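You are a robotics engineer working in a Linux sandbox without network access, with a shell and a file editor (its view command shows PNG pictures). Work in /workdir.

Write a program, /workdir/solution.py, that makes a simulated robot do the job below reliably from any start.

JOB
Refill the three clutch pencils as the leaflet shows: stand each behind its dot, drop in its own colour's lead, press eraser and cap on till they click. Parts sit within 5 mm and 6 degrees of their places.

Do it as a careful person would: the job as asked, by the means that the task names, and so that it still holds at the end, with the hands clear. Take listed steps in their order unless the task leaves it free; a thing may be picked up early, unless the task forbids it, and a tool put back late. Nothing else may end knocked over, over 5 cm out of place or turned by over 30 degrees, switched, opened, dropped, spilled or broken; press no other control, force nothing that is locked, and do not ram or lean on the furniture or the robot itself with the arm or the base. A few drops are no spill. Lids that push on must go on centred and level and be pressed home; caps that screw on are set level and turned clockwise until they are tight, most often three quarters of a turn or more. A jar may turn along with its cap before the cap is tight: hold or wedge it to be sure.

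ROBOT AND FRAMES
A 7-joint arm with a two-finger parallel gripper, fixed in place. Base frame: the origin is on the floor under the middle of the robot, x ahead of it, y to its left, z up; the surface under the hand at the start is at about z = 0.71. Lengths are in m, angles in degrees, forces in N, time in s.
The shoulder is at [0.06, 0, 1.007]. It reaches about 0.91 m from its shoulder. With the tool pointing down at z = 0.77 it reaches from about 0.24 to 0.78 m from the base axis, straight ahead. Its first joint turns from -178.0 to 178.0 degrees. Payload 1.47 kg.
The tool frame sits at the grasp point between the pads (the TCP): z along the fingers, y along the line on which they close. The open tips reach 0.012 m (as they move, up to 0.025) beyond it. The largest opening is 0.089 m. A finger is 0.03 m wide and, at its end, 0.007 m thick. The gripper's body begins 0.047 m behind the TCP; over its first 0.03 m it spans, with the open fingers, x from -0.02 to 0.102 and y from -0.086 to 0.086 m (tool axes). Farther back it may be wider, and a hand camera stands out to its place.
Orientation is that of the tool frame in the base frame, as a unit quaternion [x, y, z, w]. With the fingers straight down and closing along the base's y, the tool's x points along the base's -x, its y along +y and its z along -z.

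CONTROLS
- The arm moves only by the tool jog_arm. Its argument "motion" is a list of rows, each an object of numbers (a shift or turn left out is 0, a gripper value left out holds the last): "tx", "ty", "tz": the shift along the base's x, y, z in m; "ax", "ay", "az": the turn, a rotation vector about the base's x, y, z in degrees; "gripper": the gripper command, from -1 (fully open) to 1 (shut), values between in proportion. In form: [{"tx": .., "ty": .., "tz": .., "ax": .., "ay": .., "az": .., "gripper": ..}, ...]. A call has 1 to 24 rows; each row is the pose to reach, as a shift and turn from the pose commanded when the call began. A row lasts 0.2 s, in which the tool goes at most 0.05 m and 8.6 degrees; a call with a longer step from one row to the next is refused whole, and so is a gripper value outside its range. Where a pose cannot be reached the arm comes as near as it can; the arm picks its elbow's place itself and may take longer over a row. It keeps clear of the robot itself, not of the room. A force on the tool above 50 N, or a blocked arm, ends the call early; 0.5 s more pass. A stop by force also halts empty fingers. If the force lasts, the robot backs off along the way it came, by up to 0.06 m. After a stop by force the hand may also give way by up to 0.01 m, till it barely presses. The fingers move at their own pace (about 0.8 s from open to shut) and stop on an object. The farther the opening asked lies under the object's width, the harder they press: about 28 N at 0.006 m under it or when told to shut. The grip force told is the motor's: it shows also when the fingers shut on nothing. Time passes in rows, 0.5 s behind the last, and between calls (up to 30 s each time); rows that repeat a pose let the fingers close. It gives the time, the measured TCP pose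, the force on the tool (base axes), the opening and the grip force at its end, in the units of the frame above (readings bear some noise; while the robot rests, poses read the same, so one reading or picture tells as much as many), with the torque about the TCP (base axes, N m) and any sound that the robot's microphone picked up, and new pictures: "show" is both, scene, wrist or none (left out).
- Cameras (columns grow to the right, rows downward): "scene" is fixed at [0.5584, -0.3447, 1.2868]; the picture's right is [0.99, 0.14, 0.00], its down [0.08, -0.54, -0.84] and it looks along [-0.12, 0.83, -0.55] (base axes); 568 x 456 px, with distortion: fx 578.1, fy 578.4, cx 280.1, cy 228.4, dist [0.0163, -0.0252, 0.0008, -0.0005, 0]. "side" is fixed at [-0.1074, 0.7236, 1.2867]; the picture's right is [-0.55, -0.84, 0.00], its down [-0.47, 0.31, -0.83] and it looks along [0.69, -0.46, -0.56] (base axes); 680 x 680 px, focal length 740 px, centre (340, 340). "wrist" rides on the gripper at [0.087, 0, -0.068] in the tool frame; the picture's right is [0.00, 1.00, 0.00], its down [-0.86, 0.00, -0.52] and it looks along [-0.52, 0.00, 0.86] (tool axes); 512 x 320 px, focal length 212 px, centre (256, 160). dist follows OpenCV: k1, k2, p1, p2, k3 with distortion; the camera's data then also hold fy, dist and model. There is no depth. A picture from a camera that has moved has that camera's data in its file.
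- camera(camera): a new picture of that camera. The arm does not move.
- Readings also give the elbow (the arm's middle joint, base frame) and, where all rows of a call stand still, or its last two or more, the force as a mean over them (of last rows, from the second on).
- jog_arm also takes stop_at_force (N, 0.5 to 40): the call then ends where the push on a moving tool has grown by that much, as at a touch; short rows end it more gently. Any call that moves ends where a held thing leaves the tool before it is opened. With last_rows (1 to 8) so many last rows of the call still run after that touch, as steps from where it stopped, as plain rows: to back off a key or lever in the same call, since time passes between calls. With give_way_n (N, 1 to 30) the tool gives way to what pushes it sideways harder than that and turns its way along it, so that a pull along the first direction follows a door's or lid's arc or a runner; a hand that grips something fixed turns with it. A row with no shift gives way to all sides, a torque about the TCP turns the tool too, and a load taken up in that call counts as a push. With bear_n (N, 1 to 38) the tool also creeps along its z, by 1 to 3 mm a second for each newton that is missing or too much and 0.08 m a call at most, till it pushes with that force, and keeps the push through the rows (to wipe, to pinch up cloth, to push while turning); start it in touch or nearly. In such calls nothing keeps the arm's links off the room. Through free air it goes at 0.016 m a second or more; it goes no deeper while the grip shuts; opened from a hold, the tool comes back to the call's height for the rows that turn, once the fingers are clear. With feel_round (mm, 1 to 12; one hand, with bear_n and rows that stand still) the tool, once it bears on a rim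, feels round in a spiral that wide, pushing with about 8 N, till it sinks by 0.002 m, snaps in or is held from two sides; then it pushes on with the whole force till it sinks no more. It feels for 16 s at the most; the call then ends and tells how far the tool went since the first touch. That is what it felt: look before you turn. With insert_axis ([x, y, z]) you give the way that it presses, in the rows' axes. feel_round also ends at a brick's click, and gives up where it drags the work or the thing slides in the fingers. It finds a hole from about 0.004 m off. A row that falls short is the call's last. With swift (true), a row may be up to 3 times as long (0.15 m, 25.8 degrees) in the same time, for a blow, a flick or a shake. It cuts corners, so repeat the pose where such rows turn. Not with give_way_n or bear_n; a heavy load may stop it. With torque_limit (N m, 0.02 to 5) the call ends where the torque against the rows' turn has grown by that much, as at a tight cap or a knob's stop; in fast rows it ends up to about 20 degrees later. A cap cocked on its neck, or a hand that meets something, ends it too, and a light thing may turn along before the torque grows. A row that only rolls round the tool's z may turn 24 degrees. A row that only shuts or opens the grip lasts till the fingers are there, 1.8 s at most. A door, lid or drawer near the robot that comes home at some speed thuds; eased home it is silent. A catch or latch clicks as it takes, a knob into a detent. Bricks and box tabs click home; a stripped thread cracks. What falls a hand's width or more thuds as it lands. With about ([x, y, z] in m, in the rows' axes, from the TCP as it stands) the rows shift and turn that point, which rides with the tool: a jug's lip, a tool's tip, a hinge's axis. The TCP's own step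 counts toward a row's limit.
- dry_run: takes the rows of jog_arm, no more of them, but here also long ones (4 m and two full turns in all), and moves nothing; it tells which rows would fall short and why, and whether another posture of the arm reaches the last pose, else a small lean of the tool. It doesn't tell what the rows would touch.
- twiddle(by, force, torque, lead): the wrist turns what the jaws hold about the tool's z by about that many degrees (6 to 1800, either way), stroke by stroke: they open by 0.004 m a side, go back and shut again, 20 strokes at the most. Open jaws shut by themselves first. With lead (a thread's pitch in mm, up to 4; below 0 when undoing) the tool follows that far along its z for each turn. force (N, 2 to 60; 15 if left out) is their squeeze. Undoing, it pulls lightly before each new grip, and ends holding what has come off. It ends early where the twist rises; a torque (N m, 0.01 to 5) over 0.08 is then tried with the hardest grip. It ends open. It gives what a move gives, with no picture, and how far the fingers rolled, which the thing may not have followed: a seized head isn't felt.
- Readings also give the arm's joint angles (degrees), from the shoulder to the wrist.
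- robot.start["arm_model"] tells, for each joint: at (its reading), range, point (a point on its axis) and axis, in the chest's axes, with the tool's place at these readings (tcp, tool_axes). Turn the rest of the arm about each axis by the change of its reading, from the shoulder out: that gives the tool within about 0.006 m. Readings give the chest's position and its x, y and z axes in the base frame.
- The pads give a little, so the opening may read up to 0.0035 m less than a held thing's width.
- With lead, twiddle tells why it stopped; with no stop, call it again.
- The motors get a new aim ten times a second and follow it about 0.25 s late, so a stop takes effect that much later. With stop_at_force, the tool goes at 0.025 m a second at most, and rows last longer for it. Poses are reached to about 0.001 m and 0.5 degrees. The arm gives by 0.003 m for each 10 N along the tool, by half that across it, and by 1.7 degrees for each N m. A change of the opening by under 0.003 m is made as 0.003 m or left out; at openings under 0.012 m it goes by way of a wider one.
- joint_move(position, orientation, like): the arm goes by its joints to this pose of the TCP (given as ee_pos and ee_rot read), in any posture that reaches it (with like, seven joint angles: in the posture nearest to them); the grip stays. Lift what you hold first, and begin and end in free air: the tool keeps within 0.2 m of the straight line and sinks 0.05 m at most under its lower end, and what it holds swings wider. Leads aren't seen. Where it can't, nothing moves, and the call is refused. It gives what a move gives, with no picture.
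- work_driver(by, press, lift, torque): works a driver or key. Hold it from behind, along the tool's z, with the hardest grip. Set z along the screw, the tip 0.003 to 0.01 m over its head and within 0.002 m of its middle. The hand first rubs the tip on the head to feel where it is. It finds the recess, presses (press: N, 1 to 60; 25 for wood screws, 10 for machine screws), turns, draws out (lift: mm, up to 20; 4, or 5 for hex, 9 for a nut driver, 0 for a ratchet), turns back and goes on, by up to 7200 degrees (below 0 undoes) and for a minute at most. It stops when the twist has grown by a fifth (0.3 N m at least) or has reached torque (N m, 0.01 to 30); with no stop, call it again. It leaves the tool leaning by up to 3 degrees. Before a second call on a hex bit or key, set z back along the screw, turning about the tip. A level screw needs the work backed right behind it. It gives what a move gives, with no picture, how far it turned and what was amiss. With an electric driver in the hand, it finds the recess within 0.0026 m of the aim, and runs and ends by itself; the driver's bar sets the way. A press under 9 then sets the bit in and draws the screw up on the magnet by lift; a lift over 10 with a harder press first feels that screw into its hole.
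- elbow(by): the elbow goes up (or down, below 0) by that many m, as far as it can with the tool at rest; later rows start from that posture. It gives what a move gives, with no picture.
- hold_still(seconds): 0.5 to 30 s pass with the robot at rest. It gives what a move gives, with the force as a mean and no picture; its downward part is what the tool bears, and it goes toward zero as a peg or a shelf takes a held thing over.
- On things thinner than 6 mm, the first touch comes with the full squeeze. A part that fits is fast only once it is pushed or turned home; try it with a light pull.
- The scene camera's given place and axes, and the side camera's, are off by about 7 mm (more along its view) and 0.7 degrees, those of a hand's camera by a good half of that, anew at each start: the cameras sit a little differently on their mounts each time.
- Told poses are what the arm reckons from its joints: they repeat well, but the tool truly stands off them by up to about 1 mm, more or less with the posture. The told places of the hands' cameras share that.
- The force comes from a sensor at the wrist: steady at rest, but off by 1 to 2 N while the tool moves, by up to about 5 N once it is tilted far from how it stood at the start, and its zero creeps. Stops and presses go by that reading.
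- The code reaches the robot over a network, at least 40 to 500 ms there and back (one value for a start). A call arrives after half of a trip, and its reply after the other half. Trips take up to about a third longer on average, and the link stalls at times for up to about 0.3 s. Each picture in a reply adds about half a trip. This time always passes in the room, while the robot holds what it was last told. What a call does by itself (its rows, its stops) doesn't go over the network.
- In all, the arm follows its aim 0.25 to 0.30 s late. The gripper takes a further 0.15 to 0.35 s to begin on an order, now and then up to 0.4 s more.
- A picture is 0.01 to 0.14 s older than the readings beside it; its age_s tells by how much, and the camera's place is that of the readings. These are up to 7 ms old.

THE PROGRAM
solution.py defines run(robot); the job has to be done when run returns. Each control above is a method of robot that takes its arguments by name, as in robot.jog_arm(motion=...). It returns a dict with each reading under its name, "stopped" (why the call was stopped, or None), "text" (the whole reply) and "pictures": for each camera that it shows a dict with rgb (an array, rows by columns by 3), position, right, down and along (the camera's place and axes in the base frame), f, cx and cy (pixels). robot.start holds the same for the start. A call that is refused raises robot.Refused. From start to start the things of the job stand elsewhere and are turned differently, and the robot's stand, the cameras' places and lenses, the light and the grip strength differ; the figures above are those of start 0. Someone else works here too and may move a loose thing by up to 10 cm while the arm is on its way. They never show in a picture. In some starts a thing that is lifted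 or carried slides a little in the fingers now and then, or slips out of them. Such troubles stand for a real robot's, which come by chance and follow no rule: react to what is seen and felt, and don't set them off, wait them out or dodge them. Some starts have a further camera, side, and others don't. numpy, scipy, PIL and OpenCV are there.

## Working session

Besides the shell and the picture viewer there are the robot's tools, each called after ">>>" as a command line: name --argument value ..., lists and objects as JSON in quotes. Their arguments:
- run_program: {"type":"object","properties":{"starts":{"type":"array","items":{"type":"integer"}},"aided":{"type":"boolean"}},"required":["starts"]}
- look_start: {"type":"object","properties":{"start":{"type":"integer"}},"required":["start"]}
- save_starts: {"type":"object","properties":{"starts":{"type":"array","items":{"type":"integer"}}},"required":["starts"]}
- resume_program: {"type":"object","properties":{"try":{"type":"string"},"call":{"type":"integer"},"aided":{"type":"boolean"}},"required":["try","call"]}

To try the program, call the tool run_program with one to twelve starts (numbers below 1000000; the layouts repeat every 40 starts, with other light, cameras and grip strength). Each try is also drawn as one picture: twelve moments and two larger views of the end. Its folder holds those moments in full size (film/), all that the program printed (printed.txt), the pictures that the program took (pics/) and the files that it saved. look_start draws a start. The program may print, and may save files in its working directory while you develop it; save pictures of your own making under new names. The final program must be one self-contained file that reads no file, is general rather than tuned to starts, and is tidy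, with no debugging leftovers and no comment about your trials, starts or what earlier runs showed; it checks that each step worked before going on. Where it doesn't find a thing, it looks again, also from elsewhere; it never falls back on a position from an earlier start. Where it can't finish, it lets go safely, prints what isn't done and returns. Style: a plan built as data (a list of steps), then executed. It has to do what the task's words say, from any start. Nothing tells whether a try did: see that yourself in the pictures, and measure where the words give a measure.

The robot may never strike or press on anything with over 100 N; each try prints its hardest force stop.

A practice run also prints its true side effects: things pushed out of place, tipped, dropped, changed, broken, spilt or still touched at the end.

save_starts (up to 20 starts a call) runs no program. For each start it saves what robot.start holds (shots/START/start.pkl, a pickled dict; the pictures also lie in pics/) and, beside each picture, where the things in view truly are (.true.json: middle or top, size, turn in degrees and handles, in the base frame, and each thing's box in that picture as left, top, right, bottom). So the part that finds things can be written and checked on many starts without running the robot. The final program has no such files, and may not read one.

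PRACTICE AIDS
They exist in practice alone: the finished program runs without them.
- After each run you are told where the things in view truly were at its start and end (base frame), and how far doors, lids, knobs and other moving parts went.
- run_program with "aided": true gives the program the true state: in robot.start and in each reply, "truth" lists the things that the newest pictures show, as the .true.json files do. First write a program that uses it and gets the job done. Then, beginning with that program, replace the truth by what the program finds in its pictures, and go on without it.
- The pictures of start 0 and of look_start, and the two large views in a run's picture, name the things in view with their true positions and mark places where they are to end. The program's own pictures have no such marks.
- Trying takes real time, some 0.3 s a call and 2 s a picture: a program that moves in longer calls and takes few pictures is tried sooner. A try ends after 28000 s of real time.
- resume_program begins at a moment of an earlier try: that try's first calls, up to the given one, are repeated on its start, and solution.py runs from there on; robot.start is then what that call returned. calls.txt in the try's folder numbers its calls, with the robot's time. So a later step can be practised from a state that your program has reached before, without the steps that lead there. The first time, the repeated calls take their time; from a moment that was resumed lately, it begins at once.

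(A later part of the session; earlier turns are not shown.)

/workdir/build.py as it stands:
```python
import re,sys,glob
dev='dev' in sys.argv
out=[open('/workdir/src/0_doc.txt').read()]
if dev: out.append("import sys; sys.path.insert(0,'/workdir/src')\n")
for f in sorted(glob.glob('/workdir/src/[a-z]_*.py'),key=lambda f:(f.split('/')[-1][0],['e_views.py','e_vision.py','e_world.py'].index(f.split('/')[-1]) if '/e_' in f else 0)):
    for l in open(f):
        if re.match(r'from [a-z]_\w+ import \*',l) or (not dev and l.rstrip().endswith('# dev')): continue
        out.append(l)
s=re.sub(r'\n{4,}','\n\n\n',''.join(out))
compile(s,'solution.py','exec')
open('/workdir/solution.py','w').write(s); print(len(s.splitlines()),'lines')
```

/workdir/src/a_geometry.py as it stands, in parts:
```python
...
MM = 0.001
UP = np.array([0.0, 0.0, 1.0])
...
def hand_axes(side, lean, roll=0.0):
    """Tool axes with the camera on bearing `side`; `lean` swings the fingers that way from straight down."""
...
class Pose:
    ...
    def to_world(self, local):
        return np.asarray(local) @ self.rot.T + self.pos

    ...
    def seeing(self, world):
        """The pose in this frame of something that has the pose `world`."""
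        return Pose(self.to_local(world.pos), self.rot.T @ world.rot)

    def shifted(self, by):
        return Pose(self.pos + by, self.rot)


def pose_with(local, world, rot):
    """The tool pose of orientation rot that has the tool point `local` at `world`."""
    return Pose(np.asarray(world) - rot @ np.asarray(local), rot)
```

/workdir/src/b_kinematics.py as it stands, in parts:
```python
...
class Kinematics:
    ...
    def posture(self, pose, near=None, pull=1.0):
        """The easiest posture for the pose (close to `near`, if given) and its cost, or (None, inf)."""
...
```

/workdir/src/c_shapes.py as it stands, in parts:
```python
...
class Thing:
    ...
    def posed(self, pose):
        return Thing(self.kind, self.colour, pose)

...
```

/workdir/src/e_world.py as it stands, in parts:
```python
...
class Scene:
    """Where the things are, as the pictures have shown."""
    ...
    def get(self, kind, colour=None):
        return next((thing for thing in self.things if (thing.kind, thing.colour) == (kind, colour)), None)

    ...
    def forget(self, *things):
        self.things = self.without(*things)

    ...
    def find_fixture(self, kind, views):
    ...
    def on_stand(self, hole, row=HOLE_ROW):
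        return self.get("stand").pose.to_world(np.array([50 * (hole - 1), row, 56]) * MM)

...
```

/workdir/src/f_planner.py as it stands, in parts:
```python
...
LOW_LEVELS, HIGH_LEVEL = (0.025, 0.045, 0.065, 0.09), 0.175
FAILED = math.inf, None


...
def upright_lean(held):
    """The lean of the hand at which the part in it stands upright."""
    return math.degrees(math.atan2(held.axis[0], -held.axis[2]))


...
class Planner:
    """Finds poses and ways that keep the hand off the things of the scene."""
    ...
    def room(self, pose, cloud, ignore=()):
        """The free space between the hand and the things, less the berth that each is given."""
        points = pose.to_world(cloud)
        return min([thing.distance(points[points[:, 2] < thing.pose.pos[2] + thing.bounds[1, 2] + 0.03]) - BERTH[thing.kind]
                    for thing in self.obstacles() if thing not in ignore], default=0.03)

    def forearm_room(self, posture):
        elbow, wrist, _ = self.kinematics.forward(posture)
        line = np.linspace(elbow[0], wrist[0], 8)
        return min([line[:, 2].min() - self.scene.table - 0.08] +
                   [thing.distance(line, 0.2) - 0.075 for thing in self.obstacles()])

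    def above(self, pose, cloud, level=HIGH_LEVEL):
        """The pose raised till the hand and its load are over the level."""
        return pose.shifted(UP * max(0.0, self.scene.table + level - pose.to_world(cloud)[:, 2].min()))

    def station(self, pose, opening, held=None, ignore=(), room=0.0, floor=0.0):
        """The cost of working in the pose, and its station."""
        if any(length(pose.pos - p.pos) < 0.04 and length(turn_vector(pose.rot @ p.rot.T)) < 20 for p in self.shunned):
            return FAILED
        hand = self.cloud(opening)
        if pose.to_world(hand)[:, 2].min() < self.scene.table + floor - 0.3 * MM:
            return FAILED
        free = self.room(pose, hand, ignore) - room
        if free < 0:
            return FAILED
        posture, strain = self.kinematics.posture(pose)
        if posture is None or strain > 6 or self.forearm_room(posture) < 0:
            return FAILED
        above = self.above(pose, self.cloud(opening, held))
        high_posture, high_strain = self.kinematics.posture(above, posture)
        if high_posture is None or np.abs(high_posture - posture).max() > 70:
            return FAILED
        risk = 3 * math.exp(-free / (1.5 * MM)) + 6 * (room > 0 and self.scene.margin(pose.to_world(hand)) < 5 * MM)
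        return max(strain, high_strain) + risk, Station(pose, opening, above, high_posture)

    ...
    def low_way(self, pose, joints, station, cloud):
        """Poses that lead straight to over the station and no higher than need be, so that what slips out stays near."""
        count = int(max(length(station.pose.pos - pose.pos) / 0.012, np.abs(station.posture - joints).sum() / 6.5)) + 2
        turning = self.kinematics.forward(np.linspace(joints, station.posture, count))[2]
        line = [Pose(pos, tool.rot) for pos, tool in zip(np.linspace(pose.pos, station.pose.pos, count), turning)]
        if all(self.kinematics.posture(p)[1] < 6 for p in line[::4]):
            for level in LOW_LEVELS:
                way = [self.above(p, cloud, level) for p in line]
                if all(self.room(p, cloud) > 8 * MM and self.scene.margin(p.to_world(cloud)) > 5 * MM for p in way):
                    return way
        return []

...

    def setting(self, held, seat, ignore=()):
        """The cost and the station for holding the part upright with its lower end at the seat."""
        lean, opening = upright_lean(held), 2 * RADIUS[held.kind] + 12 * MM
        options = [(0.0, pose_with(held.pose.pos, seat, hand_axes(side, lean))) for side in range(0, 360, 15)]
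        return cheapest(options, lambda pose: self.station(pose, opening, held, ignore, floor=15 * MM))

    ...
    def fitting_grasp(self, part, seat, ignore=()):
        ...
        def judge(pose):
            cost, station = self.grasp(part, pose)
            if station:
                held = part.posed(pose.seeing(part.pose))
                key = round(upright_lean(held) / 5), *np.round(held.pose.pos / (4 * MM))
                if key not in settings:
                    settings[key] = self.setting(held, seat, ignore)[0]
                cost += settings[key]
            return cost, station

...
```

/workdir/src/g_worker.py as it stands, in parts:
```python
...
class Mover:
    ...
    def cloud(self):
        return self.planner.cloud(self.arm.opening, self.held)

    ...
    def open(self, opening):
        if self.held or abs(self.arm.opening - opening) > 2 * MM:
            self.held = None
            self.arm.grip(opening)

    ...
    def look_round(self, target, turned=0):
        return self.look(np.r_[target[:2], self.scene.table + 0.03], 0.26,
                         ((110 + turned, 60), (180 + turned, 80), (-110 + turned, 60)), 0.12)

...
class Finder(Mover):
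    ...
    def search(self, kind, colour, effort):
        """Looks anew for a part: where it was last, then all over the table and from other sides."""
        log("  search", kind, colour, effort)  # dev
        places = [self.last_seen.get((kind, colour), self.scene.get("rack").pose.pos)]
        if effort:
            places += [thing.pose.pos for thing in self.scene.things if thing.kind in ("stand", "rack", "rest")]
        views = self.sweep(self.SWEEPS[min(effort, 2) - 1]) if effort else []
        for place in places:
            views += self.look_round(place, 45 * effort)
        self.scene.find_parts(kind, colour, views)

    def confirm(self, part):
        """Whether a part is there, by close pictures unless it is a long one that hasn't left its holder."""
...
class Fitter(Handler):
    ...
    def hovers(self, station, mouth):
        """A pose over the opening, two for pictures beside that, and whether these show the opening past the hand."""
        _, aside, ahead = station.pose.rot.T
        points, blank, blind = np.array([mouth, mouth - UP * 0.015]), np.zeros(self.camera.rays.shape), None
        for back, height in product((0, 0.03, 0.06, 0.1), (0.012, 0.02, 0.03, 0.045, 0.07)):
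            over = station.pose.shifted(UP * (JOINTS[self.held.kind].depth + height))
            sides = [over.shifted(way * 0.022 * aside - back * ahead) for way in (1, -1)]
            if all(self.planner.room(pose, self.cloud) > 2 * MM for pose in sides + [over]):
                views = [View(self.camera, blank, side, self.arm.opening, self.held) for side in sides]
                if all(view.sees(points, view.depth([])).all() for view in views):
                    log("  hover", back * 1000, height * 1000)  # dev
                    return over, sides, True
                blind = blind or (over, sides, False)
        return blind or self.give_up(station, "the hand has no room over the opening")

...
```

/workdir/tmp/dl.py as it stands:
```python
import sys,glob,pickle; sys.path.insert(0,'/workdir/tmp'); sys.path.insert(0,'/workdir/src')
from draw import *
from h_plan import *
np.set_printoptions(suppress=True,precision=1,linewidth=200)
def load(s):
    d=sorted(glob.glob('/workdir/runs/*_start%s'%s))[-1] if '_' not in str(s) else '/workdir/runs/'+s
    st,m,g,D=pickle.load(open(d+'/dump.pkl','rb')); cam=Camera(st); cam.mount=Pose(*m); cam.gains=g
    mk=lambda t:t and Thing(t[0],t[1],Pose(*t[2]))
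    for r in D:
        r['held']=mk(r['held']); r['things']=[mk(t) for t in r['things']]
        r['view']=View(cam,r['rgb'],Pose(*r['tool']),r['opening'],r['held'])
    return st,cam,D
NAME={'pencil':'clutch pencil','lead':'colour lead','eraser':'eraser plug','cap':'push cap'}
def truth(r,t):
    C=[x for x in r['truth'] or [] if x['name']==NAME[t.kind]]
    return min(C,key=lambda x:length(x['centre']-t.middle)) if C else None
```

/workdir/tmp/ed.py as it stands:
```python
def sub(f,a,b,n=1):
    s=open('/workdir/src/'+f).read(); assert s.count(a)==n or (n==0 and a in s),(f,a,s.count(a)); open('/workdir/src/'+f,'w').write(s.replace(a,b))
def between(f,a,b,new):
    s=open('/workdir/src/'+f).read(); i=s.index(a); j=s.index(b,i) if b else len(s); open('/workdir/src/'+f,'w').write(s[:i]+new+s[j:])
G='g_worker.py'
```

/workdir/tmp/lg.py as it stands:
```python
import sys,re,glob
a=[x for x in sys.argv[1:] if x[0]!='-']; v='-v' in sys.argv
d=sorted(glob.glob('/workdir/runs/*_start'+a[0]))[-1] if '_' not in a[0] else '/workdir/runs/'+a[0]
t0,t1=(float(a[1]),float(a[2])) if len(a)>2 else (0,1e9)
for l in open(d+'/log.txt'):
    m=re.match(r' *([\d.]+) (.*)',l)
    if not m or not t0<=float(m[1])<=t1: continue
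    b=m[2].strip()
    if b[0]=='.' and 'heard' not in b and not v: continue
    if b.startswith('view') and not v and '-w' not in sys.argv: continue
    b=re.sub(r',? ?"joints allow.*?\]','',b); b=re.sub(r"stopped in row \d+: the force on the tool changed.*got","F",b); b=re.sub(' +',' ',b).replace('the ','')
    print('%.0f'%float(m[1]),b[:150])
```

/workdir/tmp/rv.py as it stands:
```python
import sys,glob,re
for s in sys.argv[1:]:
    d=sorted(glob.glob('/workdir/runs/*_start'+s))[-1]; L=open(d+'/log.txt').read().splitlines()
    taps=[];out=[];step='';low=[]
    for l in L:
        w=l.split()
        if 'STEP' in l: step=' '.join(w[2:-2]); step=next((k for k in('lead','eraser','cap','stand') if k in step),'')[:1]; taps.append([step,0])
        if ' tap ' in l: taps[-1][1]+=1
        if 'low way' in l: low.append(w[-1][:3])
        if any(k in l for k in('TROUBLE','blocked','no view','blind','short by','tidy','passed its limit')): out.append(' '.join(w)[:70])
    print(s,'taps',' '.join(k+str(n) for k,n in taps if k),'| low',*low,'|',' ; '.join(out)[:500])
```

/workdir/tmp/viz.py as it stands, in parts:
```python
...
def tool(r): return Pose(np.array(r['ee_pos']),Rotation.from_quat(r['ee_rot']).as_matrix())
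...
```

>>> run_program --starts '[103,104,105,106,107,108,109,110]'

```text
start 103: the program ran to its end; ended at 1301 s after 527 calls; force stops 0; side effects: none; picture: runs/026_start103/film.png
truly, at the start (base frame, m): pencil stand middle [0.468, 0.289, 0.738], turned 90.0 degrees; clutch pencil middle [0.357, 0.442, 0.738], turned 133.0 degrees; colour lead middle [0.654, 0.124, 0.769], turned -45.0 degrees; clutch pencil middle [0.392, 0.475, 0.738], turned 133.0 degrees; colour lead middle [0.59, 0.187, 0.769], turned -45.0 degrees; clutch pencil middle [0.321, 0.41, 0.738], turned 133.0 degrees; colour lead middle [0.622, 0.156, 0.769], turned -45.0 degrees; eraser plug middle [0.713, 0.185, 0.714], turned 163.0 degrees; push cap middle [0.583, 0.053, 0.735], turned -45.0 degrees; eraser plug middle [0.56, 0.215, 0.714], turned -150.0 degrees; push cap middle [0.552, 0.085, 0.735], turned -45.0 degrees; eraser plug middle [0.619, 0.088, 0.723], turned -45.0 degrees; push cap middle [0.506, 0.125, 0.728], turned 74.0 degrees; eraser middle [0.262, 0.587, 0.716], turned -30.0 degrees; pencil rest middle [0.355, 0.444, 0.723], turned -47.0 degrees; remote channel button middle [0.127, 0.728, 0.729], slid to -0.0 (shut 0.0, open 0.002)
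truly, at the end (base frame, m): pencil stand middle [0.468, 0.289, 0.738], turned 90.0 degrees; clutch pencil middle [0.462, 0.239, 0.785], turned -1.0 degrees; colour lead middle [0.461, 0.238, 0.781], turned -27.0 degrees; clutch pencil middle [0.462, 0.289, 0.785], turned -16.0 degrees; colour lead middle [0.462, 0.289, 0.781], turned -46.0 degrees; clutch pencil middle [0.462, 0.341, 0.785], turned 105.0 degrees; colour lead middle [0.462, 0.34, 0.781], turned -45.0 degrees; eraser plug middle [0.461, 0.239, 0.85], turned 12.0 degrees; push cap middle [0.461, 0.239, 0.848], turned -75.0 degrees; eraser plug middle [0.462, 0.34, 0.85], turned -72.0 degrees; push cap middle [0.461, 0.289, 0.848], turned -122.0 degrees; push cap middle [0.462, 0.34, 0.848], turned 105.0 degrees; refill rack middle [0.586, 0.12, 0.735], turned -45.0 degrees; pencil leaflet middle [0.579, 0.506, 0.843], turned -43.0 degrees; pencil rest middle [0.355, 0.444, 0.723], turned -47.0 degrees; television middle [0.664, 0.646, 1.012], turned -45.0 degrees
truly, parts that move: remote channel button slides from 0 (shut) to 2 (open) mm: -0 at the start, -0 to -0 on the way, -0 at the end; top grey drawer slides from 0 (shut) to 400 (open) mm: 0 at the start, 0 to 0 on the way, 0 at the end
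press an eraser into the left pencil: the eraser slipped out of the fingers
All three pencils are refilled.

start 104: the program ran to its end; ended at 1082 s after 471 calls; force stops 0; side effects: none; picture: runs/026_start104/film.png
truly, at the start (base frame, m): pencil stand middle [0.375, 0.305, 0.738], turned 46.0 degrees; clutch pencil middle [0.173, 0.49, 0.738], turned 137.0 degrees; colour lead middle [0.619, 0.159, 0.769], turned -45.0 degrees; clutch pencil middle [0.206, 0.525, 0.738], turned 137.0 degrees; colour lead middle [0.555, 0.223, 0.769], turned -45.0 degrees; clutch pencil middle [0.141, 0.455, 0.738], turned 137.0 degrees; colour lead middle [0.587, 0.191, 0.769], turned -45.0 degrees; eraser plug middle [0.583, 0.123, 0.723], turned 128.0 degrees; push cap middle [0.548, 0.089, 0.735], turned -45.0 degrees; eraser plug middle [0.533, 0.019, 0.714], turned -157.0 degrees; push cap middle [0.516, 0.12, 0.735], turned -45.0 degrees; eraser plug middle [0.552, 0.273, 0.714], turned 147.0 degrees; push cap middle [0.479, 0.166, 0.728], turned 147.0 degrees; refill rack middle [0.551, 0.156, 0.735], turned -45.0 degrees; pencil leaflet middle [0.606, 0.437, 0.843], turned -52.0 degrees
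truly, at the end (base frame, m): pencil stand middle [0.375, 0.305, 0.738], turned 46.0 degrees; clutch pencil middle [0.334, 0.274, 0.785], turned 136.0 degrees; colour lead middle [0.335, 0.273, 0.781], turned 32.0 degrees; clutch pencil middle [0.371, 0.309, 0.785], turned 2.0 degrees; colour lead middle [0.37, 0.309, 0.781], turned -38.0 degrees; clutch pencil middle [0.405, 0.346, 0.785], turned 90.0 degrees; colour lead middle [0.406, 0.346, 0.782], turned -45.0 degrees; eraser plug middle [0.335, 0.273, 0.85], turned 159.0 degrees; push cap middle [0.335, 0.273, 0.848], turned -154.0 degrees; eraser plug middle [0.405, 0.344, 0.85], turned 97.0 degrees; push cap middle [0.37, 0.309, 0.848], turned -45.0 degrees; eraser plug middle [0.37, 0.309, 0.85], turned 13.0 degrees; push cap middle [0.405, 0.344, 0.849], turned 90.0 degrees; pencil leaflet middle [0.606, 0.437, 0.843], turned -52.0 degrees; refill rack middle [0.551, 0.156, 0.735], turned -45.0 degrees; pencil rest middle [0.171, 0.492, 0.723], turned -43.0 degrees
truly, parts that move: top grey drawer slides from 0 (shut) to 400 (open) mm: 0 at the start, 0 to 0 on the way, 0 at the end; remote volume down button slides from 0 (shut) to 2 (open) mm: -0 at the start, -0 to -0 on the way, -0 at the end; remote volume up button slides from 0 (shut) to 2 (open) mm: -0 at the start, -0 to -0 on the way, -0 at the end
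All three pencils are refilled.

start 105: the program ran to its end; ended at 1405 s after 593 calls; force stops 0; side effects: none; picture: runs/026_start105/film.png
truly, at the start (base frame, m): pencil stand middle [0.339, 0.395, 0.738], turned -71.0 degrees; clutch pencil middle [0.129, 0.589, 0.738], turned 121.0 degrees; colour lead middle [0.589, 0.286, 0.769], turned -46.0 degrees; clutch pencil middle [0.17, 0.614, 0.738], turned 121.0 degrees; colour lead middle [0.527, 0.351, 0.769], turned -46.0 degrees; clutch pencil middle [0.088, 0.564, 0.738], turned 121.0 degrees; colour lead middle [0.558, 0.319, 0.769], turned -46.0 degrees; eraser plug middle [0.491, 0.317, 0.723], turned -46.0 degrees; push cap middle [0.516, 0.217, 0.735], turned -46.0 degrees; eraser plug middle [0.607, 0.235, 0.714], turned -53.0 degrees; push cap middle [0.507, 0.254, 0.728], turned 61.0 degrees; eraser plug middle [0.452, 0.188, 0.714], turned -108.0 degrees; push cap middle [0.454, 0.282, 0.735], turned -46.0 degrees; refill rack middle [0.522, 0.284, 0.735], turned -46.0 degrees
truly, at the end (base frame, m): pencil stand middle [0.339, 0.395, 0.738], turned -71.0 degrees; clutch pencil middle [0.329, 0.445, 0.785], turned 119.0 degrees; colour lead middle [0.329, 0.444, 0.781], turned -104.0 degrees; clutch pencil middle [0.343, 0.398, 0.785], turned 120.0 degrees; colour lead middle [0.344, 0.397, 0.781], turned -43.0 degrees; clutch pencil middle [0.361, 0.349, 0.785], turned -59.0 degrees; colour lead middle [0.36, 0.35, 0.781], turned -35.0 degrees; eraser plug middle [0.329, 0.444, 0.85], turned -167.0 degrees; push cap middle [0.329, 0.444, 0.848], turned -123.0 degrees; eraser plug middle [0.344, 0.397, 0.85], turned 12.0 degrees; push cap middle [0.344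, 0.397, 0.848], turned 0.0 degrees; eraser plug middle [0.36, 0.35, 0.85], turned -32.0 degrees; push cap middle [0.36, 0.35, 0.849], turned 133.0 degrees; refill rack middle [0.521, 0.286, 0.735], turned -48.0 degrees; pencil leaflet middle [0.511, 0.624, 0.843], turned -41.0 degrees; pencil rest middle [0.128, 0.591, 0.723], turned -59.0 degrees
truly, parts that move: top grey drawer slides from 0 (shut) to 400 (open) mm: 0 at the start, 0 to 0 on the way, 0 at the end; remote volume down button slides from 0 (shut) to 2 (open) mm: -0 at the start, -0 to -0 on the way, -0 at the end
stand the left pencil behind its dot: the pink pencil doesn't go in
press an eraser into the middle pencil: the eraser isn't where it was
All three pencils are refilled.

start 106: the program ran to its end; ended at 1166 s after 506 calls; force stops 0; side effects: none; picture: runs/026_start106/film.png
truly, at the start (base frame, m): pencil stand middle [0.413, 0.403, 0.738], turned -65.0 degrees; clutch pencil middle [0.205, 0.576, 0.738], turned 119.0 degrees; colour lead middle [0.654, 0.265, 0.769], turned -45.0 degrees; clutch pencil middle [0.247, 0.599, 0.738], turned 119.0 degrees; colour lead middle [0.59, 0.329, 0.769], turned -45.0 degrees; clutch pencil middle [0.163, 0.553, 0.738], turned 119.0 degrees; colour lead middle [0.622, 0.297, 0.769], turned -45.0 degrees; eraser plug middle [0.682, 0.338, 0.714], turned -70.0 degrees; push cap middle [0.583, 0.195, 0.735], turned -45.0 degrees; eraser plug middle [0.514, 0.447, 0.714], turned 7.0 degrees; push cap middle [0.551, 0.226, 0.735], turned -45.0 degrees; eraser plug middle [0.654, 0.185, 0.714], turned -175.0 degrees; push cap middle [0.52, 0.258, 0.735], turned -45.0 degrees; pencil rest middle [0.203, 0.579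, 0.723], turned -61.0 degrees
truly, at the end (base frame, m): pencil stand middle [0.413, 0.403, 0.738], turned -65.0 degrees; clutch pencil middle [0.397, 0.452, 0.785], turned 120.0 degrees; colour lead middle [0.398, 0.45, 0.781], turned -68.0 degrees; clutch pencil middle [0.419, 0.405, 0.785], turned -44.0 degrees; colour lead middle [0.419, 0.406, 0.781], turned -49.0 degrees; clutch pencil middle [0.44, 0.359, 0.785], turned -75.0 degrees; colour lead middle [0.44, 0.361, 0.781], turned -63.0 degrees; eraser plug middle [0.44, 0.36, 0.85], turned 177.0 degrees; push cap middle [0.398, 0.451, 0.848], turned -90.0 degrees; eraser plug middle [0.398, 0.451, 0.85], turned 131.0 degrees; push cap middle [0.419, 0.406, 0.848], turned -103.0 degrees; eraser plug middle [0.419, 0.406, 0.85], turned 115.0 degrees; push cap middle [0.44, 0.36, 0.848], turned -45.0 degrees; pencil leaflet middle [0.545, 0.638, 0.843], turned -43.0 degrees; refill rack middle [0.587, 0.262, 0.735], turned -45.0 degrees; pencil rest middle [0.203, 0.579, 0.723], turned -61.0 degrees
truly, parts that move: top grey drawer slides from 0 (shut) to 400 (open) mm: 0 at the start, 0 to 0 on the way, 0 at the end; remote volume down button slides from 0 (shut) to 2 (open) mm: -0 at the start, -0 to -0 on the way, -0 at the end; remote channel button slides from 0 (shut) to 2 (open) mm: -0 at the start, -0 to -0 on the way, -0 at the end; remote power button slides from 0 (shut) to 2 (open) mm: -0 at the start, -0 to -0 on the way, -0 at the end; remote volume up button slides from 0 (shut) to 2 (open) mm: -0 at the start, -0 to -0 on the way, -0 at the end
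stand the left pencil behind its dot: the pink pencil doesn't go in
All three pencils are refilled.

start 107: the program ran to its end; ended at 895 s after 421 calls; force stops 0; side effects: none; picture: runs/026_start107/film.png
truly, at the start (base frame, m): pencil stand middle [0.532, 0.316, 0.738], turned -54.0 degrees; clutch pencil middle [0.311, 0.48, 0.738], turned 138.0 degrees; colour lead middle [0.796, 0.149, 0.769], turned -44.0 degrees; clutch pencil middle [0.343, 0.516, 0.738], turned 138.0 degrees; colour lead middle [0.731, 0.211, 0.769], turned -44.0 degrees; clutch pencil middle [0.279, 0.445, 0.738], turned 138.0 degrees; colour lead middle [0.764, 0.18, 0.769], turned -44.0 degrees; eraser plug middle [0.632, 0.217, 0.714], turned -180.0 degrees; push cap middle [0.726, 0.077, 0.735], turned -44.0 degrees; eraser plug middle [0.594, 0.175, 0.714], turned -132.0 degrees; push cap middle [0.694, 0.108, 0.735], turned -44.0 degrees; eraser plug middle [0.761, 0.113, 0.723], turned -44.0 degrees; push cap middle [0.662, 0.14, 0.735], turned -44.0 degrees
truly, at the end (base frame, m): pencil stand middle [0.532, 0.316, 0.738], turned -54.0 degrees; clutch pencil middle [0.507, 0.36, 0.785], turned 123.0 degrees; colour lead middle [0.507, 0.358, 0.781], turned -36.0 degrees; clutch pencil middle [0.537, 0.32, 0.785], turned 103.0 degrees; colour lead middle [0.537, 0.319, 0.781], turned -49.0 degrees; clutch pencil middle [0.566, 0.278, 0.785], turned -74.0 degrees; colour lead middle [0.567, 0.279, 0.781], turned -49.0 degrees; eraser plug middle [0.537, 0.319, 0.85], turned 114.0 degrees; push cap middle [0.507, 0.359, 0.848], turned -44.0 degrees; eraser plug middle [0.566, 0.279, 0.85], turned -104.0 degrees; push cap middle [0.537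, 0.319, 0.848], turned -45.0 degrees; eraser plug middle [0.507, 0.359, 0.85], turned -57.0 degrees; push cap middle [0.566, 0.279, 0.848], turned -45.0 degrees; pencil leaflet middle [0.663, 0.518, 0.843], turned -46.0 degrees; refill rack middle [0.727, 0.144, 0.735], turned -44.0 degrees; pencil rest middle [0.309, 0.482, 0.723], turned -42.0 degrees
truly, parts that move: top grey drawer slides from 0 (shut) to 400 (open) mm: 0 at the start, 0 to 0 on the way, 0 at the end; remote volume down button slides from 0 (shut) to 2 (open) mm: -0 at the start, -0 to -0 on the way, -0 at the end; remote volume up button slides from 0 (shut) to 2 (open) mm: -0 at the start, -0 to -0 on the way, -0 at the end
All three pencils are refilled.

start 108: the program ran to its end; ended at 990 s after 433 calls; force stops 0; side effects: none; picture: runs/026_start108/film.png
truly, at the start (base frame, m): pencil stand middle [0.325, 0.379, 0.738], turned -29.0 degrees; clutch pencil middle [0.145, 0.506, 0.738], turned 157.0 degrees; colour lead middle [0.579, 0.233, 0.769], turned -42.0 degrees; clutch pencil middle [0.164, 0.55, 0.738], turned 157.0 degrees; colour lead middle [0.512, 0.293, 0.769], turned -42.0 degrees; clutch pencil middle [0.127, 0.462, 0.738], turned 157.0 degrees; colour lead middle [0.546, 0.263, 0.769], turned -42.0 degrees; eraser plug middle [0.308, 0.279, 0.714], turned -104.0 degrees; push cap middle [0.512, 0.158, 0.735], turned -42.0 degrees; eraser plug middle [0.495, 0.129, 0.714], turned 132.0 degrees; push cap middle [0.479, 0.188, 0.735], turned -42.0 degrees; eraser plug middle [0.546, 0.196, 0.723], turned -42.0 degrees; push cap middle [0.445, 0.218, 0.735], turned -42.0 degrees; pencil rest middle [0.143, 0.507, 0.723], turned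 -23.0 degrees; eraser middle [0.156, 0.693, 0.716], turned -30.0 degrees; pencil leaflet middle [0.507, 0.561, 0.843], turned -39.0 degrees
truly, at the end (base frame, m): pencil stand middle [0.325, 0.379, 0.738], turned -29.0 degrees; clutch pencil middle [0.283, 0.41, 0.785], turned 106.0 degrees; colour lead middle [0.283, 0.409, 0.781], turned -104.0 degrees; clutch pencil middle [0.328, 0.384, 0.785], turned 0.0 degrees; colour lead middle [0.327, 0.385, 0.781], turned -51.0 degrees; clutch pencil middle [0.373, 0.361, 0.785], turned 1.0 degrees; colour lead middle [0.372, 0.362, 0.781], turned -48.0 degrees; eraser plug middle [0.372, 0.361, 0.85], turned -12.0 degrees; push cap middle [0.283, 0.409, 0.848], turned -132.0 degrees; eraser plug middle [0.327, 0.384, 0.85], turned 79.0 degrees; push cap middle [0.327, 0.384, 0.848], turned -162.0 degrees; eraser plug middle [0.283, 0.409, 0.85], turned 17.0 degrees; push cap middle [0.372, 0.361, 0.848], turned -178.0 degrees; pencil leaflet middle [0.507, 0.561, 0.843], turned -39.0 degrees; refill rack middle [0.512, 0.226, 0.735], turned -42.0 degrees; pencil rest middle [0.143, 0.507, 0.723], turned -23.0 degrees
truly, parts that move: top grey drawer slides from 0 (shut) to 400 (open) mm: 0 at the start, 0 to 0 on the way, 0 at the end
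All three pencils are refilled.

start 109: the program ran to its end; ended at 1280 s after 550 calls; force stops 0; side effects: none; picture: runs/026_start109/film.png
truly, at the start (base frame, m): pencil stand middle [0.561, 0.341, 0.738], turned -61.0 degrees; clutch pencil middle [0.353, 0.45, 0.738], turned 136.0 degrees; colour lead middle [0.76, 0.159, 0.769], turned -45.0 degrees; clutch pencil middle [0.386, 0.485, 0.738], turned 136.0 degrees; colour lead middle [0.696, 0.223, 0.769], turned -45.0 degrees; clutch pencil middle [0.32, 0.416, 0.738], turned 136.0 degrees; colour lead middle [0.728, 0.191, 0.769], turned -45.0 degrees; eraser plug middle [0.634, 0.099, 0.714], turned -148.0 degrees; push cap middle [0.689, 0.089, 0.735], turned -45.0 degrees; eraser plug middle [0.578, 0.159, 0.714], turned -153.0 degrees; push cap middle [0.658, 0.12, 0.735], turned -45.0 degrees; eraser plug middle [0.75, 0.217, 0.714], turned 176.0 degrees; push cap middle [0.639, 0.147, 0.728], turned 37.0 degrees; pencil rest middle [0.351, 0.452, 0.723], turned -44.0 degrees; eraser middle [0.367, 0.622, 0.716], turned -30.0 degrees; remote channel button middle [0.232, 0.764, 0.729], slid to -0.0 (shut 0.0, open 0.002)
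truly, at the end (base frame, m): pencil stand middle [0.561, 0.341, 0.738], turned -61.0 degrees; clutch pencil middle [0.543, 0.39, 0.785], turned 122.0 degrees; colour lead middle [0.543, 0.388, 0.781], turned -116.0 degrees; clutch pencil middle [0.567, 0.345, 0.785], turned 123.0 degrees; colour lead middle [0.567, 0.344, 0.781], turned -15.0 degrees; clutch pencil middle [0.591, 0.3, 0.785], turned -61.0 degrees; colour lead middle [0.591, 0.301, 0.781], turned -39.0 degrees; eraser plug middle [0.567, 0.344, 0.85], turned 110.0 degrees; push cap middle [0.543, 0.389, 0.848], turned -45.0 degrees; eraser plug middle [0.543, 0.389, 0.85], turned 132.0 degrees; push cap middle [0.567, 0.344, 0.848], turned -90.0 degrees; push cap middle [0.591, 0.301, 0.848], turned 120.0 degrees; pencil leaflet middle [0.731, 0.497, 0.843], turned -47.0 degrees; refill rack middle [0.692, 0.155, 0.735], turned -45.0 degrees; pencil rest middle [0.351, 0.452, 0.723], turned -44.0 degrees; television middle [0.769, 0.682, 1.012], turned -45.0 degrees
truly, parts that move: remote channel button slides from 0 (shut) to 2 (open) mm: -0 at the start, -0 to -0 on the way, -0 at the end; top grey drawer slides from 0 (shut) to 400 (open) mm: 0 at the start, 0 to 0 on the way, 0 at the end; remote volume down button slides from 0 (shut) to 2 (open) mm: -0 at the start, -0 to -0 on the way, -0 at the end
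All three pencils are refilled.

start 110: the program ran to its end; ended at 923 s after 438 calls; force stops 0; side effects: none; picture: runs/026_start110/film.png
truly, at the start (base frame, m): pencil stand middle [0.378, 0.375, 0.738], turned -47.0 degrees; clutch pencil middle [0.192, 0.502, 0.738], turned 146.0 degrees; colour lead middle [0.647, 0.243, 0.769], turned -49.0 degrees; clutch pencil middle [0.219, 0.542, 0.738], turned 146.0 degrees; colour lead middle [0.587, 0.31, 0.769], turned -49.0 degrees; clutch pencil middle [0.165, 0.462, 0.738], turned 146.0 degrees; colour lead middle [0.617, 0.276, 0.769], turned -49.0 degrees; eraser plug middle [0.548, 0.339, 0.714], turned -30.0 degrees; push cap middle [0.571, 0.177, 0.735], turned -49.0 degrees; eraser plug middle [0.486, 0.408, 0.714], turned -65.0 degrees; push cap middle [0.542, 0.211, 0.735], turned -49.0 degrees; eraser plug middle [0.497, 0.291, 0.714], turned 125.0 degrees; push cap middle [0.512, 0.245, 0.735], turned -49.0 degrees; pencil rest middle [0.19, 0.503, 0.723], turned -34.0 degrees; eraser middle [0.226, 0.693, 0.716], turned -30.0 degrees
truly, at the end (base frame, m): pencil stand middle [0.378, 0.375, 0.738], turned -47.0 degrees; clutch pencil middle [0.349, 0.416, 0.785], turned 104.0 degrees; colour lead middle [0.349, 0.415, 0.781], turned -102.0 degrees; clutch pencil middle [0.384, 0.378, 0.785], turned -1.0 degrees; colour lead middle [0.383, 0.378, 0.781], turned -49.0 degrees; clutch pencil middle [0.419, 0.342, 0.785], turned 0.0 degrees; colour lead middle [0.417, 0.342, 0.781], turned -39.0 degrees; eraser plug middle [0.349, 0.415, 0.85], turned 5.0 degrees; push cap middle [0.349, 0.415, 0.848], turned -100.0 degrees; eraser plug middle [0.418, 0.342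, 0.85], turned -75.0 degrees; push cap middle [0.383, 0.378, 0.848], turned -109.0 degrees; eraser plug middle [0.383, 0.378, 0.85], turned -11.0 degrees; push cap middle [0.418, 0.342, 0.848], turned -138.0 degrees; pencil leaflet middle [0.583, 0.557, 0.843], turned -47.0 degrees; refill rack middle [0.579, 0.243, 0.735], turned -49.0 degrees; pencil rest middle [0.19, 0.503, 0.723], turned -34.0 degrees
truly, parts that move: remote volume down button slides from 0 (shut) to 2 (open) mm: -0 at the start, -0 to -0 on the way, -0 at the end; top grey drawer slides from 0 (shut) to 400 (open) mm: 0 at the start, 0 to 0 on the way, 0 at the end
All three pencils are refilled.
```

```bash
cd /workdir && python3 tmp/rv.py 103 104 105 106 107 108 109 110
```

```text
103 taps s1 s1 s1 l1 l1 l1 e1 e0 e1 e3 c1 c3 c1 | low 64. 44. | 701.7 TROUBLE the eraser slipped out of the fingers ; 913.6 blocked: the hand has no room over the opening
104 taps s1 s1 s1 l1 l1 l1 e3 e1 e1 c1 c1 c1 | low 25. 45. | 
105 taps s1 s0 s1 s2 l1 l1 l1 e0 e1 e1 e1 c1 c1 c3 | low [] 24. 24. 64. | 187.4 TROUBLE the pink pencil doesn't go in ; 331.5 ! 140 {'out of reach, approached as far as the arm can': 'row 3  ; 331.5 short by [ 30.1 -2.1 -37.8] ; 331.5 blocked: the hand met something or fell short ; 333.2 ! 141 {'out of reach, approached as far as the arm can': 'row 3  ; 334.2 ! 142 {'out of reach, approached as far as the arm can': 'row 1  ; 582.5 TROUBLE the eraser isn't where it was
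106 taps s1 s0 s1 s1 l1 l1 l1 e2 e1 e1 c1 c1 c1 | low 45. 25. 65. | 187.2 TROUBLE the pink pencil doesn't go in
107 taps s1 s1 s1 l3 l1 l1 e1 e1 e1 c1 c1 c1 | low | 
108 taps s1 s1 s1 l1 l1 l1 e1 e1 e1 c1 c1 c1 | low 24. | 562.8 blocked: the hand has no room over the opening
109 taps s1 s1 s1 l1 l1 l1 e3 e1 e3 c1 c1 c3 | low 24. 24. 89. 44. | 
110 taps s1 s1 s1 l1 l1 l1 e1 e1 e1 c1 c1 c1 | low 64. | 
```

```bash
cd /workdir && for s in 105 106; do python3 tmp/lg.py $s 160 345 | sed 's/  */ /g' | grep -E "grasp|gripped|setting|TROUBLE|park|blocked|last look" | cut -c1-120; done; echo; python3 - <<'E'
import re
L=open('/workdir/runs/026_start105/log.txt').read().splitlines()
last=''
for l in L:
    if 'STEP' in l or ' grasp ' in l: last=' '.join(l.split()[1:10])
    m=re.search(r' F \[(.*?)\] p \[(.*?)\] op (\S+)',l)
    if m:
        F=[float(x) for x in m[1].split()]; p=[float(x) for x in m[2].split()]
        if p[2]<800 and (abs(F[0])>2.5 or abs(F[1])>2.5 or abs(F[2])>4): print(l.split()[0],F,p,m[3],'STOP' in l,last)
E
```

```text
166 grasp pink pencil fitting lean -64 29.00 [ 97. 56. -19. 43. -0. 104. 142.]
179 last look 0.72 0.80 [ 0.6 -0.9 -0.2] -0.06
187 gripped pink pencil 14.40 [ 0.2 -0.4 -0.8]
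187 TROUBLE pink pencil doesn't go in
187 park at [656.6 113.4 738.6]
229 grasp pink pencil fitting lean -53 29.00 [ -6. 16. 21. 118. -61. 28. 82.]
245 last look 0.80 0.81 [-0.1 0.4 0.2] 0.10
253 gripped pink pencil 13.60 [ 0.2 -0.2 0.1]
253 setting [ 80. 45. -5. 62. -33. 112. -46.] side 120
300 grasp green pencil fitting lean -60 29.00 [105. 54. -25. 48. 3. 106. 144.]
312 last look 0.74 0.82 [ 0.7 -1.2 -0.2] -0.23
320 gripped green pencil 14.00 [0.4 0.1 0.3]
320 setting [ 34. 57. 6. 44. 23. 135. 32.] side 15
332 blocked: hand met something or fell short
332 setting [ -7. 5. 29. 128. 61. 75. 50.] side -60
166 grasp pink pencil fitting lean -64 29.00 [ 89. 53. -14. 47. -6. 101. 140.]
178 last look 0.72 0.80 [ 0.4 -0.3 -0. ] -0.07
187 gripped pink pencil 14.50 [0.6 0. 0.1]
187 TROUBLE pink pencil doesn't go in
187 park at [ 71. 725.2 739.6]
229 grasp pink pencil fitting lean -54 29.00 [ 86. 35. -1. 88. 42. 32. -66.]
247 last look 0.78 0.82 [-0. -0.1 0.1] -0.09
256 gripped pink pencil 13.60 [ 0.2 -0.1 -0.2]
256 setting [ 75. 53. -6. 49. -37. 113. -54.] side 120
304 grasp green pencil fitting lean -60 29.00 [ 97. 50. -20. 54. -2. 102. 142.]
316 last look 0.74 0.83 [ 0.3 -0.1 0. ] -0.14
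324 gripped green pencil 14.00 [-0.5 0.3 -0. ]
324 setting [ 27. 8. -7. 123. 71. 68. 54.] side -75
```

```bash
cd /workdir && python3 - <<'E'
import sys,time; sys.path.insert(0,'/workdir/tmp')
from dl import *
for s in (105,106):
    st,cam,D=load(s)
    r=[r for r in D if r['tag']=='last_look'][1]
    sc=Scene(); sc.things=r['things']; sc.table=sc.get('stand').pose.pos[2]; pl=Planner(st,cam,sc)
    part=sc.get('pencil','pink'); p0=r['view'].tool.shifted(UP*-0.03)
    held=part.posed(p0.seeing(part.pose)); sc.forget(part)
    seat=sc.on_stand(0)-UP*0.044
    print(s,'lean',upright_lean(held),held.pose.pos*1000)
    for dl in (-3,0,3):
      row=[]
      for side in range(0,360,15):
        pose=pose_with(held.pose.pos,seat,hand_axes(side,upright_lean(held)+dl)); hand=pl.cloud(0.026)
        free=pl.room(pose,hand); q,strain=pl.kinematics.posture(pose)
        if free>-0.004 and q is not None:
            hq,hs=pl.kinematics.posture(pl.above(pose,pl.cloud(.026,held)),q)
            row.append('%d: free %.1f strain %.1f/%.1f arm %.0f low %.0f'%(side,free*1000,strain,hs,pl.forearm_room(q)*1000,pose.to_world(hand)[:,2].min()*1000-710))
      print(dl,' | '.join(row))
E
```

```text
105 lean -63.94362951972269 [58.6  0.2 47.9]
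-3 0: free -2.4 strain 0.2/0.2 arm 54 low 8 | 120: free 3.2 strain 0.1/0.1 arm 105 low 8 | 135: free 3.2 strain 0.1/0.1 arm 107 low 8 | 150: free 3.3 strain 0.1/0.1 arm 107 low 8 | 165: free 3.3 strain 0.2/0.2 arm 110 low 8 | 180: free 3.3 strain 0.3/0.5 arm 112 low 8 | 195: free 3.3 strain 1.0/2.0 arm 116 low 8
0 0: free -2.9 strain 0.1/0.1 arm 68 low 15 | 120: free 3.4 strain 0.1/0.1 arm 118 low 15 | 135: free 3.4 strain 0.1/0.1 arm 118 low 15 | 150: free 3.4 strain 0.1/0.1 arm 118 low 15 | 165: free 3.4 strain 0.2/0.2 arm 120 low 15 | 180: free 3.4 strain 0.3/0.4 arm 122 low 15 | 195: free 3.4 strain 0.9/3.5 arm 125 low 15
3 120: free 3.4 strain 0.0/0.1 arm 116 low 21 | 135: free 3.4 strain 0.1/0.1 arm 125 low 21 | 150: free 3.4 strain 0.1/0.1 arm 125 low 21 | 165: free 3.4 strain 0.2/0.2 arm 125 low 21 | 180: free 3.4 strain 0.2/0.2 arm 125 low 21 | 195: free 3.4 strain 0.9/2.6 arm 118 low 21
106 lean -63.9189065265168 [58.6 -0.2 47.5]
-3 120: free 3.1 strain 2.8/1.7 arm 103 low 9 | 135: free 3.1 strain 0.1/0.1 arm 102 low 9 | 150: free 3.1 strain 0.1/0.2 arm 105 low 9 | 165: free 3.2 strain 0.2/0.2 arm 107 low 9 | 180: free 3.2 strain 0.4/0.7 arm 111 low 9 | 195: free 3.2 strain 1.6/0.8 arm 117 low 9
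0 120: free 3.2 strain 0.5/0.6 arm 110 low 15 | 135: free 3.2 strain 0.1/0.1 arm 114 low 15 | 150: free 3.2 strain 0.1/0.2 arm 115 low 15 | 165: free 3.2 strain 0.2/0.2 arm 118 low 15 | 180: free 3.2 strain 0.3/0.4 arm 121 low 15 | 195: free 3.2 strain 1.5/1.3 arm 125 low 15
3 120: free 3.3 strain 0.1/0.2 arm 123 low 22 | 135: free 3.3 strain 0.1/0.1 arm 125 low 22 | 150: free 3.3 strain 0.1/0.1 arm 125 low 22 | 165: free 3.3 strain 0.2/0.2 arm 125 low 22 | 180: free 3.3 strain 0.6/0.4 arm 125 low 22 | 195: free 3.3 strain 1.3/0.8 arm 122 low 22
```

```bash
cd /workdir && python3 - <<'E'
import sys; sys.path.insert(0,'tmp')
from ed import *
sub('f_planner.py','''    def setting(self, held, seat, ignore=()):
        """The cost and the station for holding the part upright with its lower end at the seat."""''','''    def setting(self, held, seat, ignore=(), floor=9 * MM):
        """The cost and the station for holding the part upright with its lower end at the seat."""''')
sub('f_planner.py','self.station(pose, opening, held, ignore, floor=15 * MM))','self.station(pose, opening, held, ignore, floor=floor))')
sub('f_planner.py','settings[key] = self.setting(held, seat, ignore)[0]','settings[key] = self.setting(held, seat, ignore, 15 * MM)[0]')
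sub('f_planner.py','''    def above(self, pose, cloud''','''    def reaches(self, pose):
        return self.kinematics.posture(pose)[1] < MOST_STRAIN

    def above(self, pose, cloud''')
sub('f_planner.py','if posture is None or strain > 6 or','if strain > MOST_STRAIN or')
sub('f_planner.py','if all(self.kinematics.posture(p)[1] < 6 for p in line[::4]):','if all(map(self.reaches, line[::4])):')
sub('f_planner.py','''FAILED = math.inf, None
''','''MOST_STRAIN = 6.0
FAILED = math.inf, None
''')
sub(G,'if all(self.planner.room(pose, self.cloud) > 2 * MM for pose in sides + [over]):','if all(self.planner.room(pose, self.cloud) > 2 * MM and self.planner.reaches(pose) for pose in sides + [over]):')
sub(G,'''            views += self.look_round(place, 45 * effort)
''','''            views += self.look_round(place, 45 * effort)
        if effort == 1 and views:
            self.scene.find_fixture("rack", views)
''')
E
python3 build.py dev; python3 tmp/lg.py 105 320 340 -v | sed 's/  */ /g' | cut -c1-330
```

```text
1919 lines
320 . 136 F [ 0. -0.1 -0.1] p [ 81.3 575.3 754.9] op 14.0
320 gripped green pencil 14.00 [0.4 0.1 0.3]
320 setting [ 34. 57. 6. 44. 23. 135. 32.] side 15
322 . 137 F [-0.3 0. -0.3] p [ 81. 575.5 784.7] op 14.0
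324 . 138 F [ 0. -0.1 -0.6] p [ 81.8 574.8 913.5] op 14.0
328 . 139 F [0. 0.1 0.3] p [378.5 354.7 961.6] op 14.0
328 hover 60.00 12.00
332 ! 140 {'out of reach, approached as far as arm can': 'row 3 (row 3: arm is stretched; short by 0.024 m and 0.0 degrees)'} F [-0.2 -0.2 0.1] p [404.4 3
332 short by [ 30.1 -2.1 -37.8]
332 blocked: hand met something or fell short
332 setting [ -7. 5. 29. 128. 61. 75. 50.] side -60
333 ! 141 {'out of reach, approached as far as arm can': 'row 3 (row 3: arm is stretched; short by 0.007 m and 0.0 degrees)'} F [0.1 0.1 0.2] p [402.8 349
334 ! 142 {'out of reach, approached as far as arm can': 'row 1 (row 1: arm is stretched; short by 0.019 m and 0.0 degrees)'} F [ 0.2 -0.3 0.1] p [402.2 3
334 refused it found no way there; nothing moved [ 29.2 71.3 22.9 22.7 11.8 141.7 38.9] [ -6.8 5.2 29.1 127.5 61.1 74.9 50. ]
336 . 143 F [ 0.1 -0.1 0.2] p [402.1 371.7 979.3] op 14.0
338 . 144 F [ 0.1 -0.1 0.5] p [ 392.6 386. 1009.9] op 14.0
339 . 145 F [0.1 0.2 0. ] p [ 380. 389.2 1021.9] op 13.6
```

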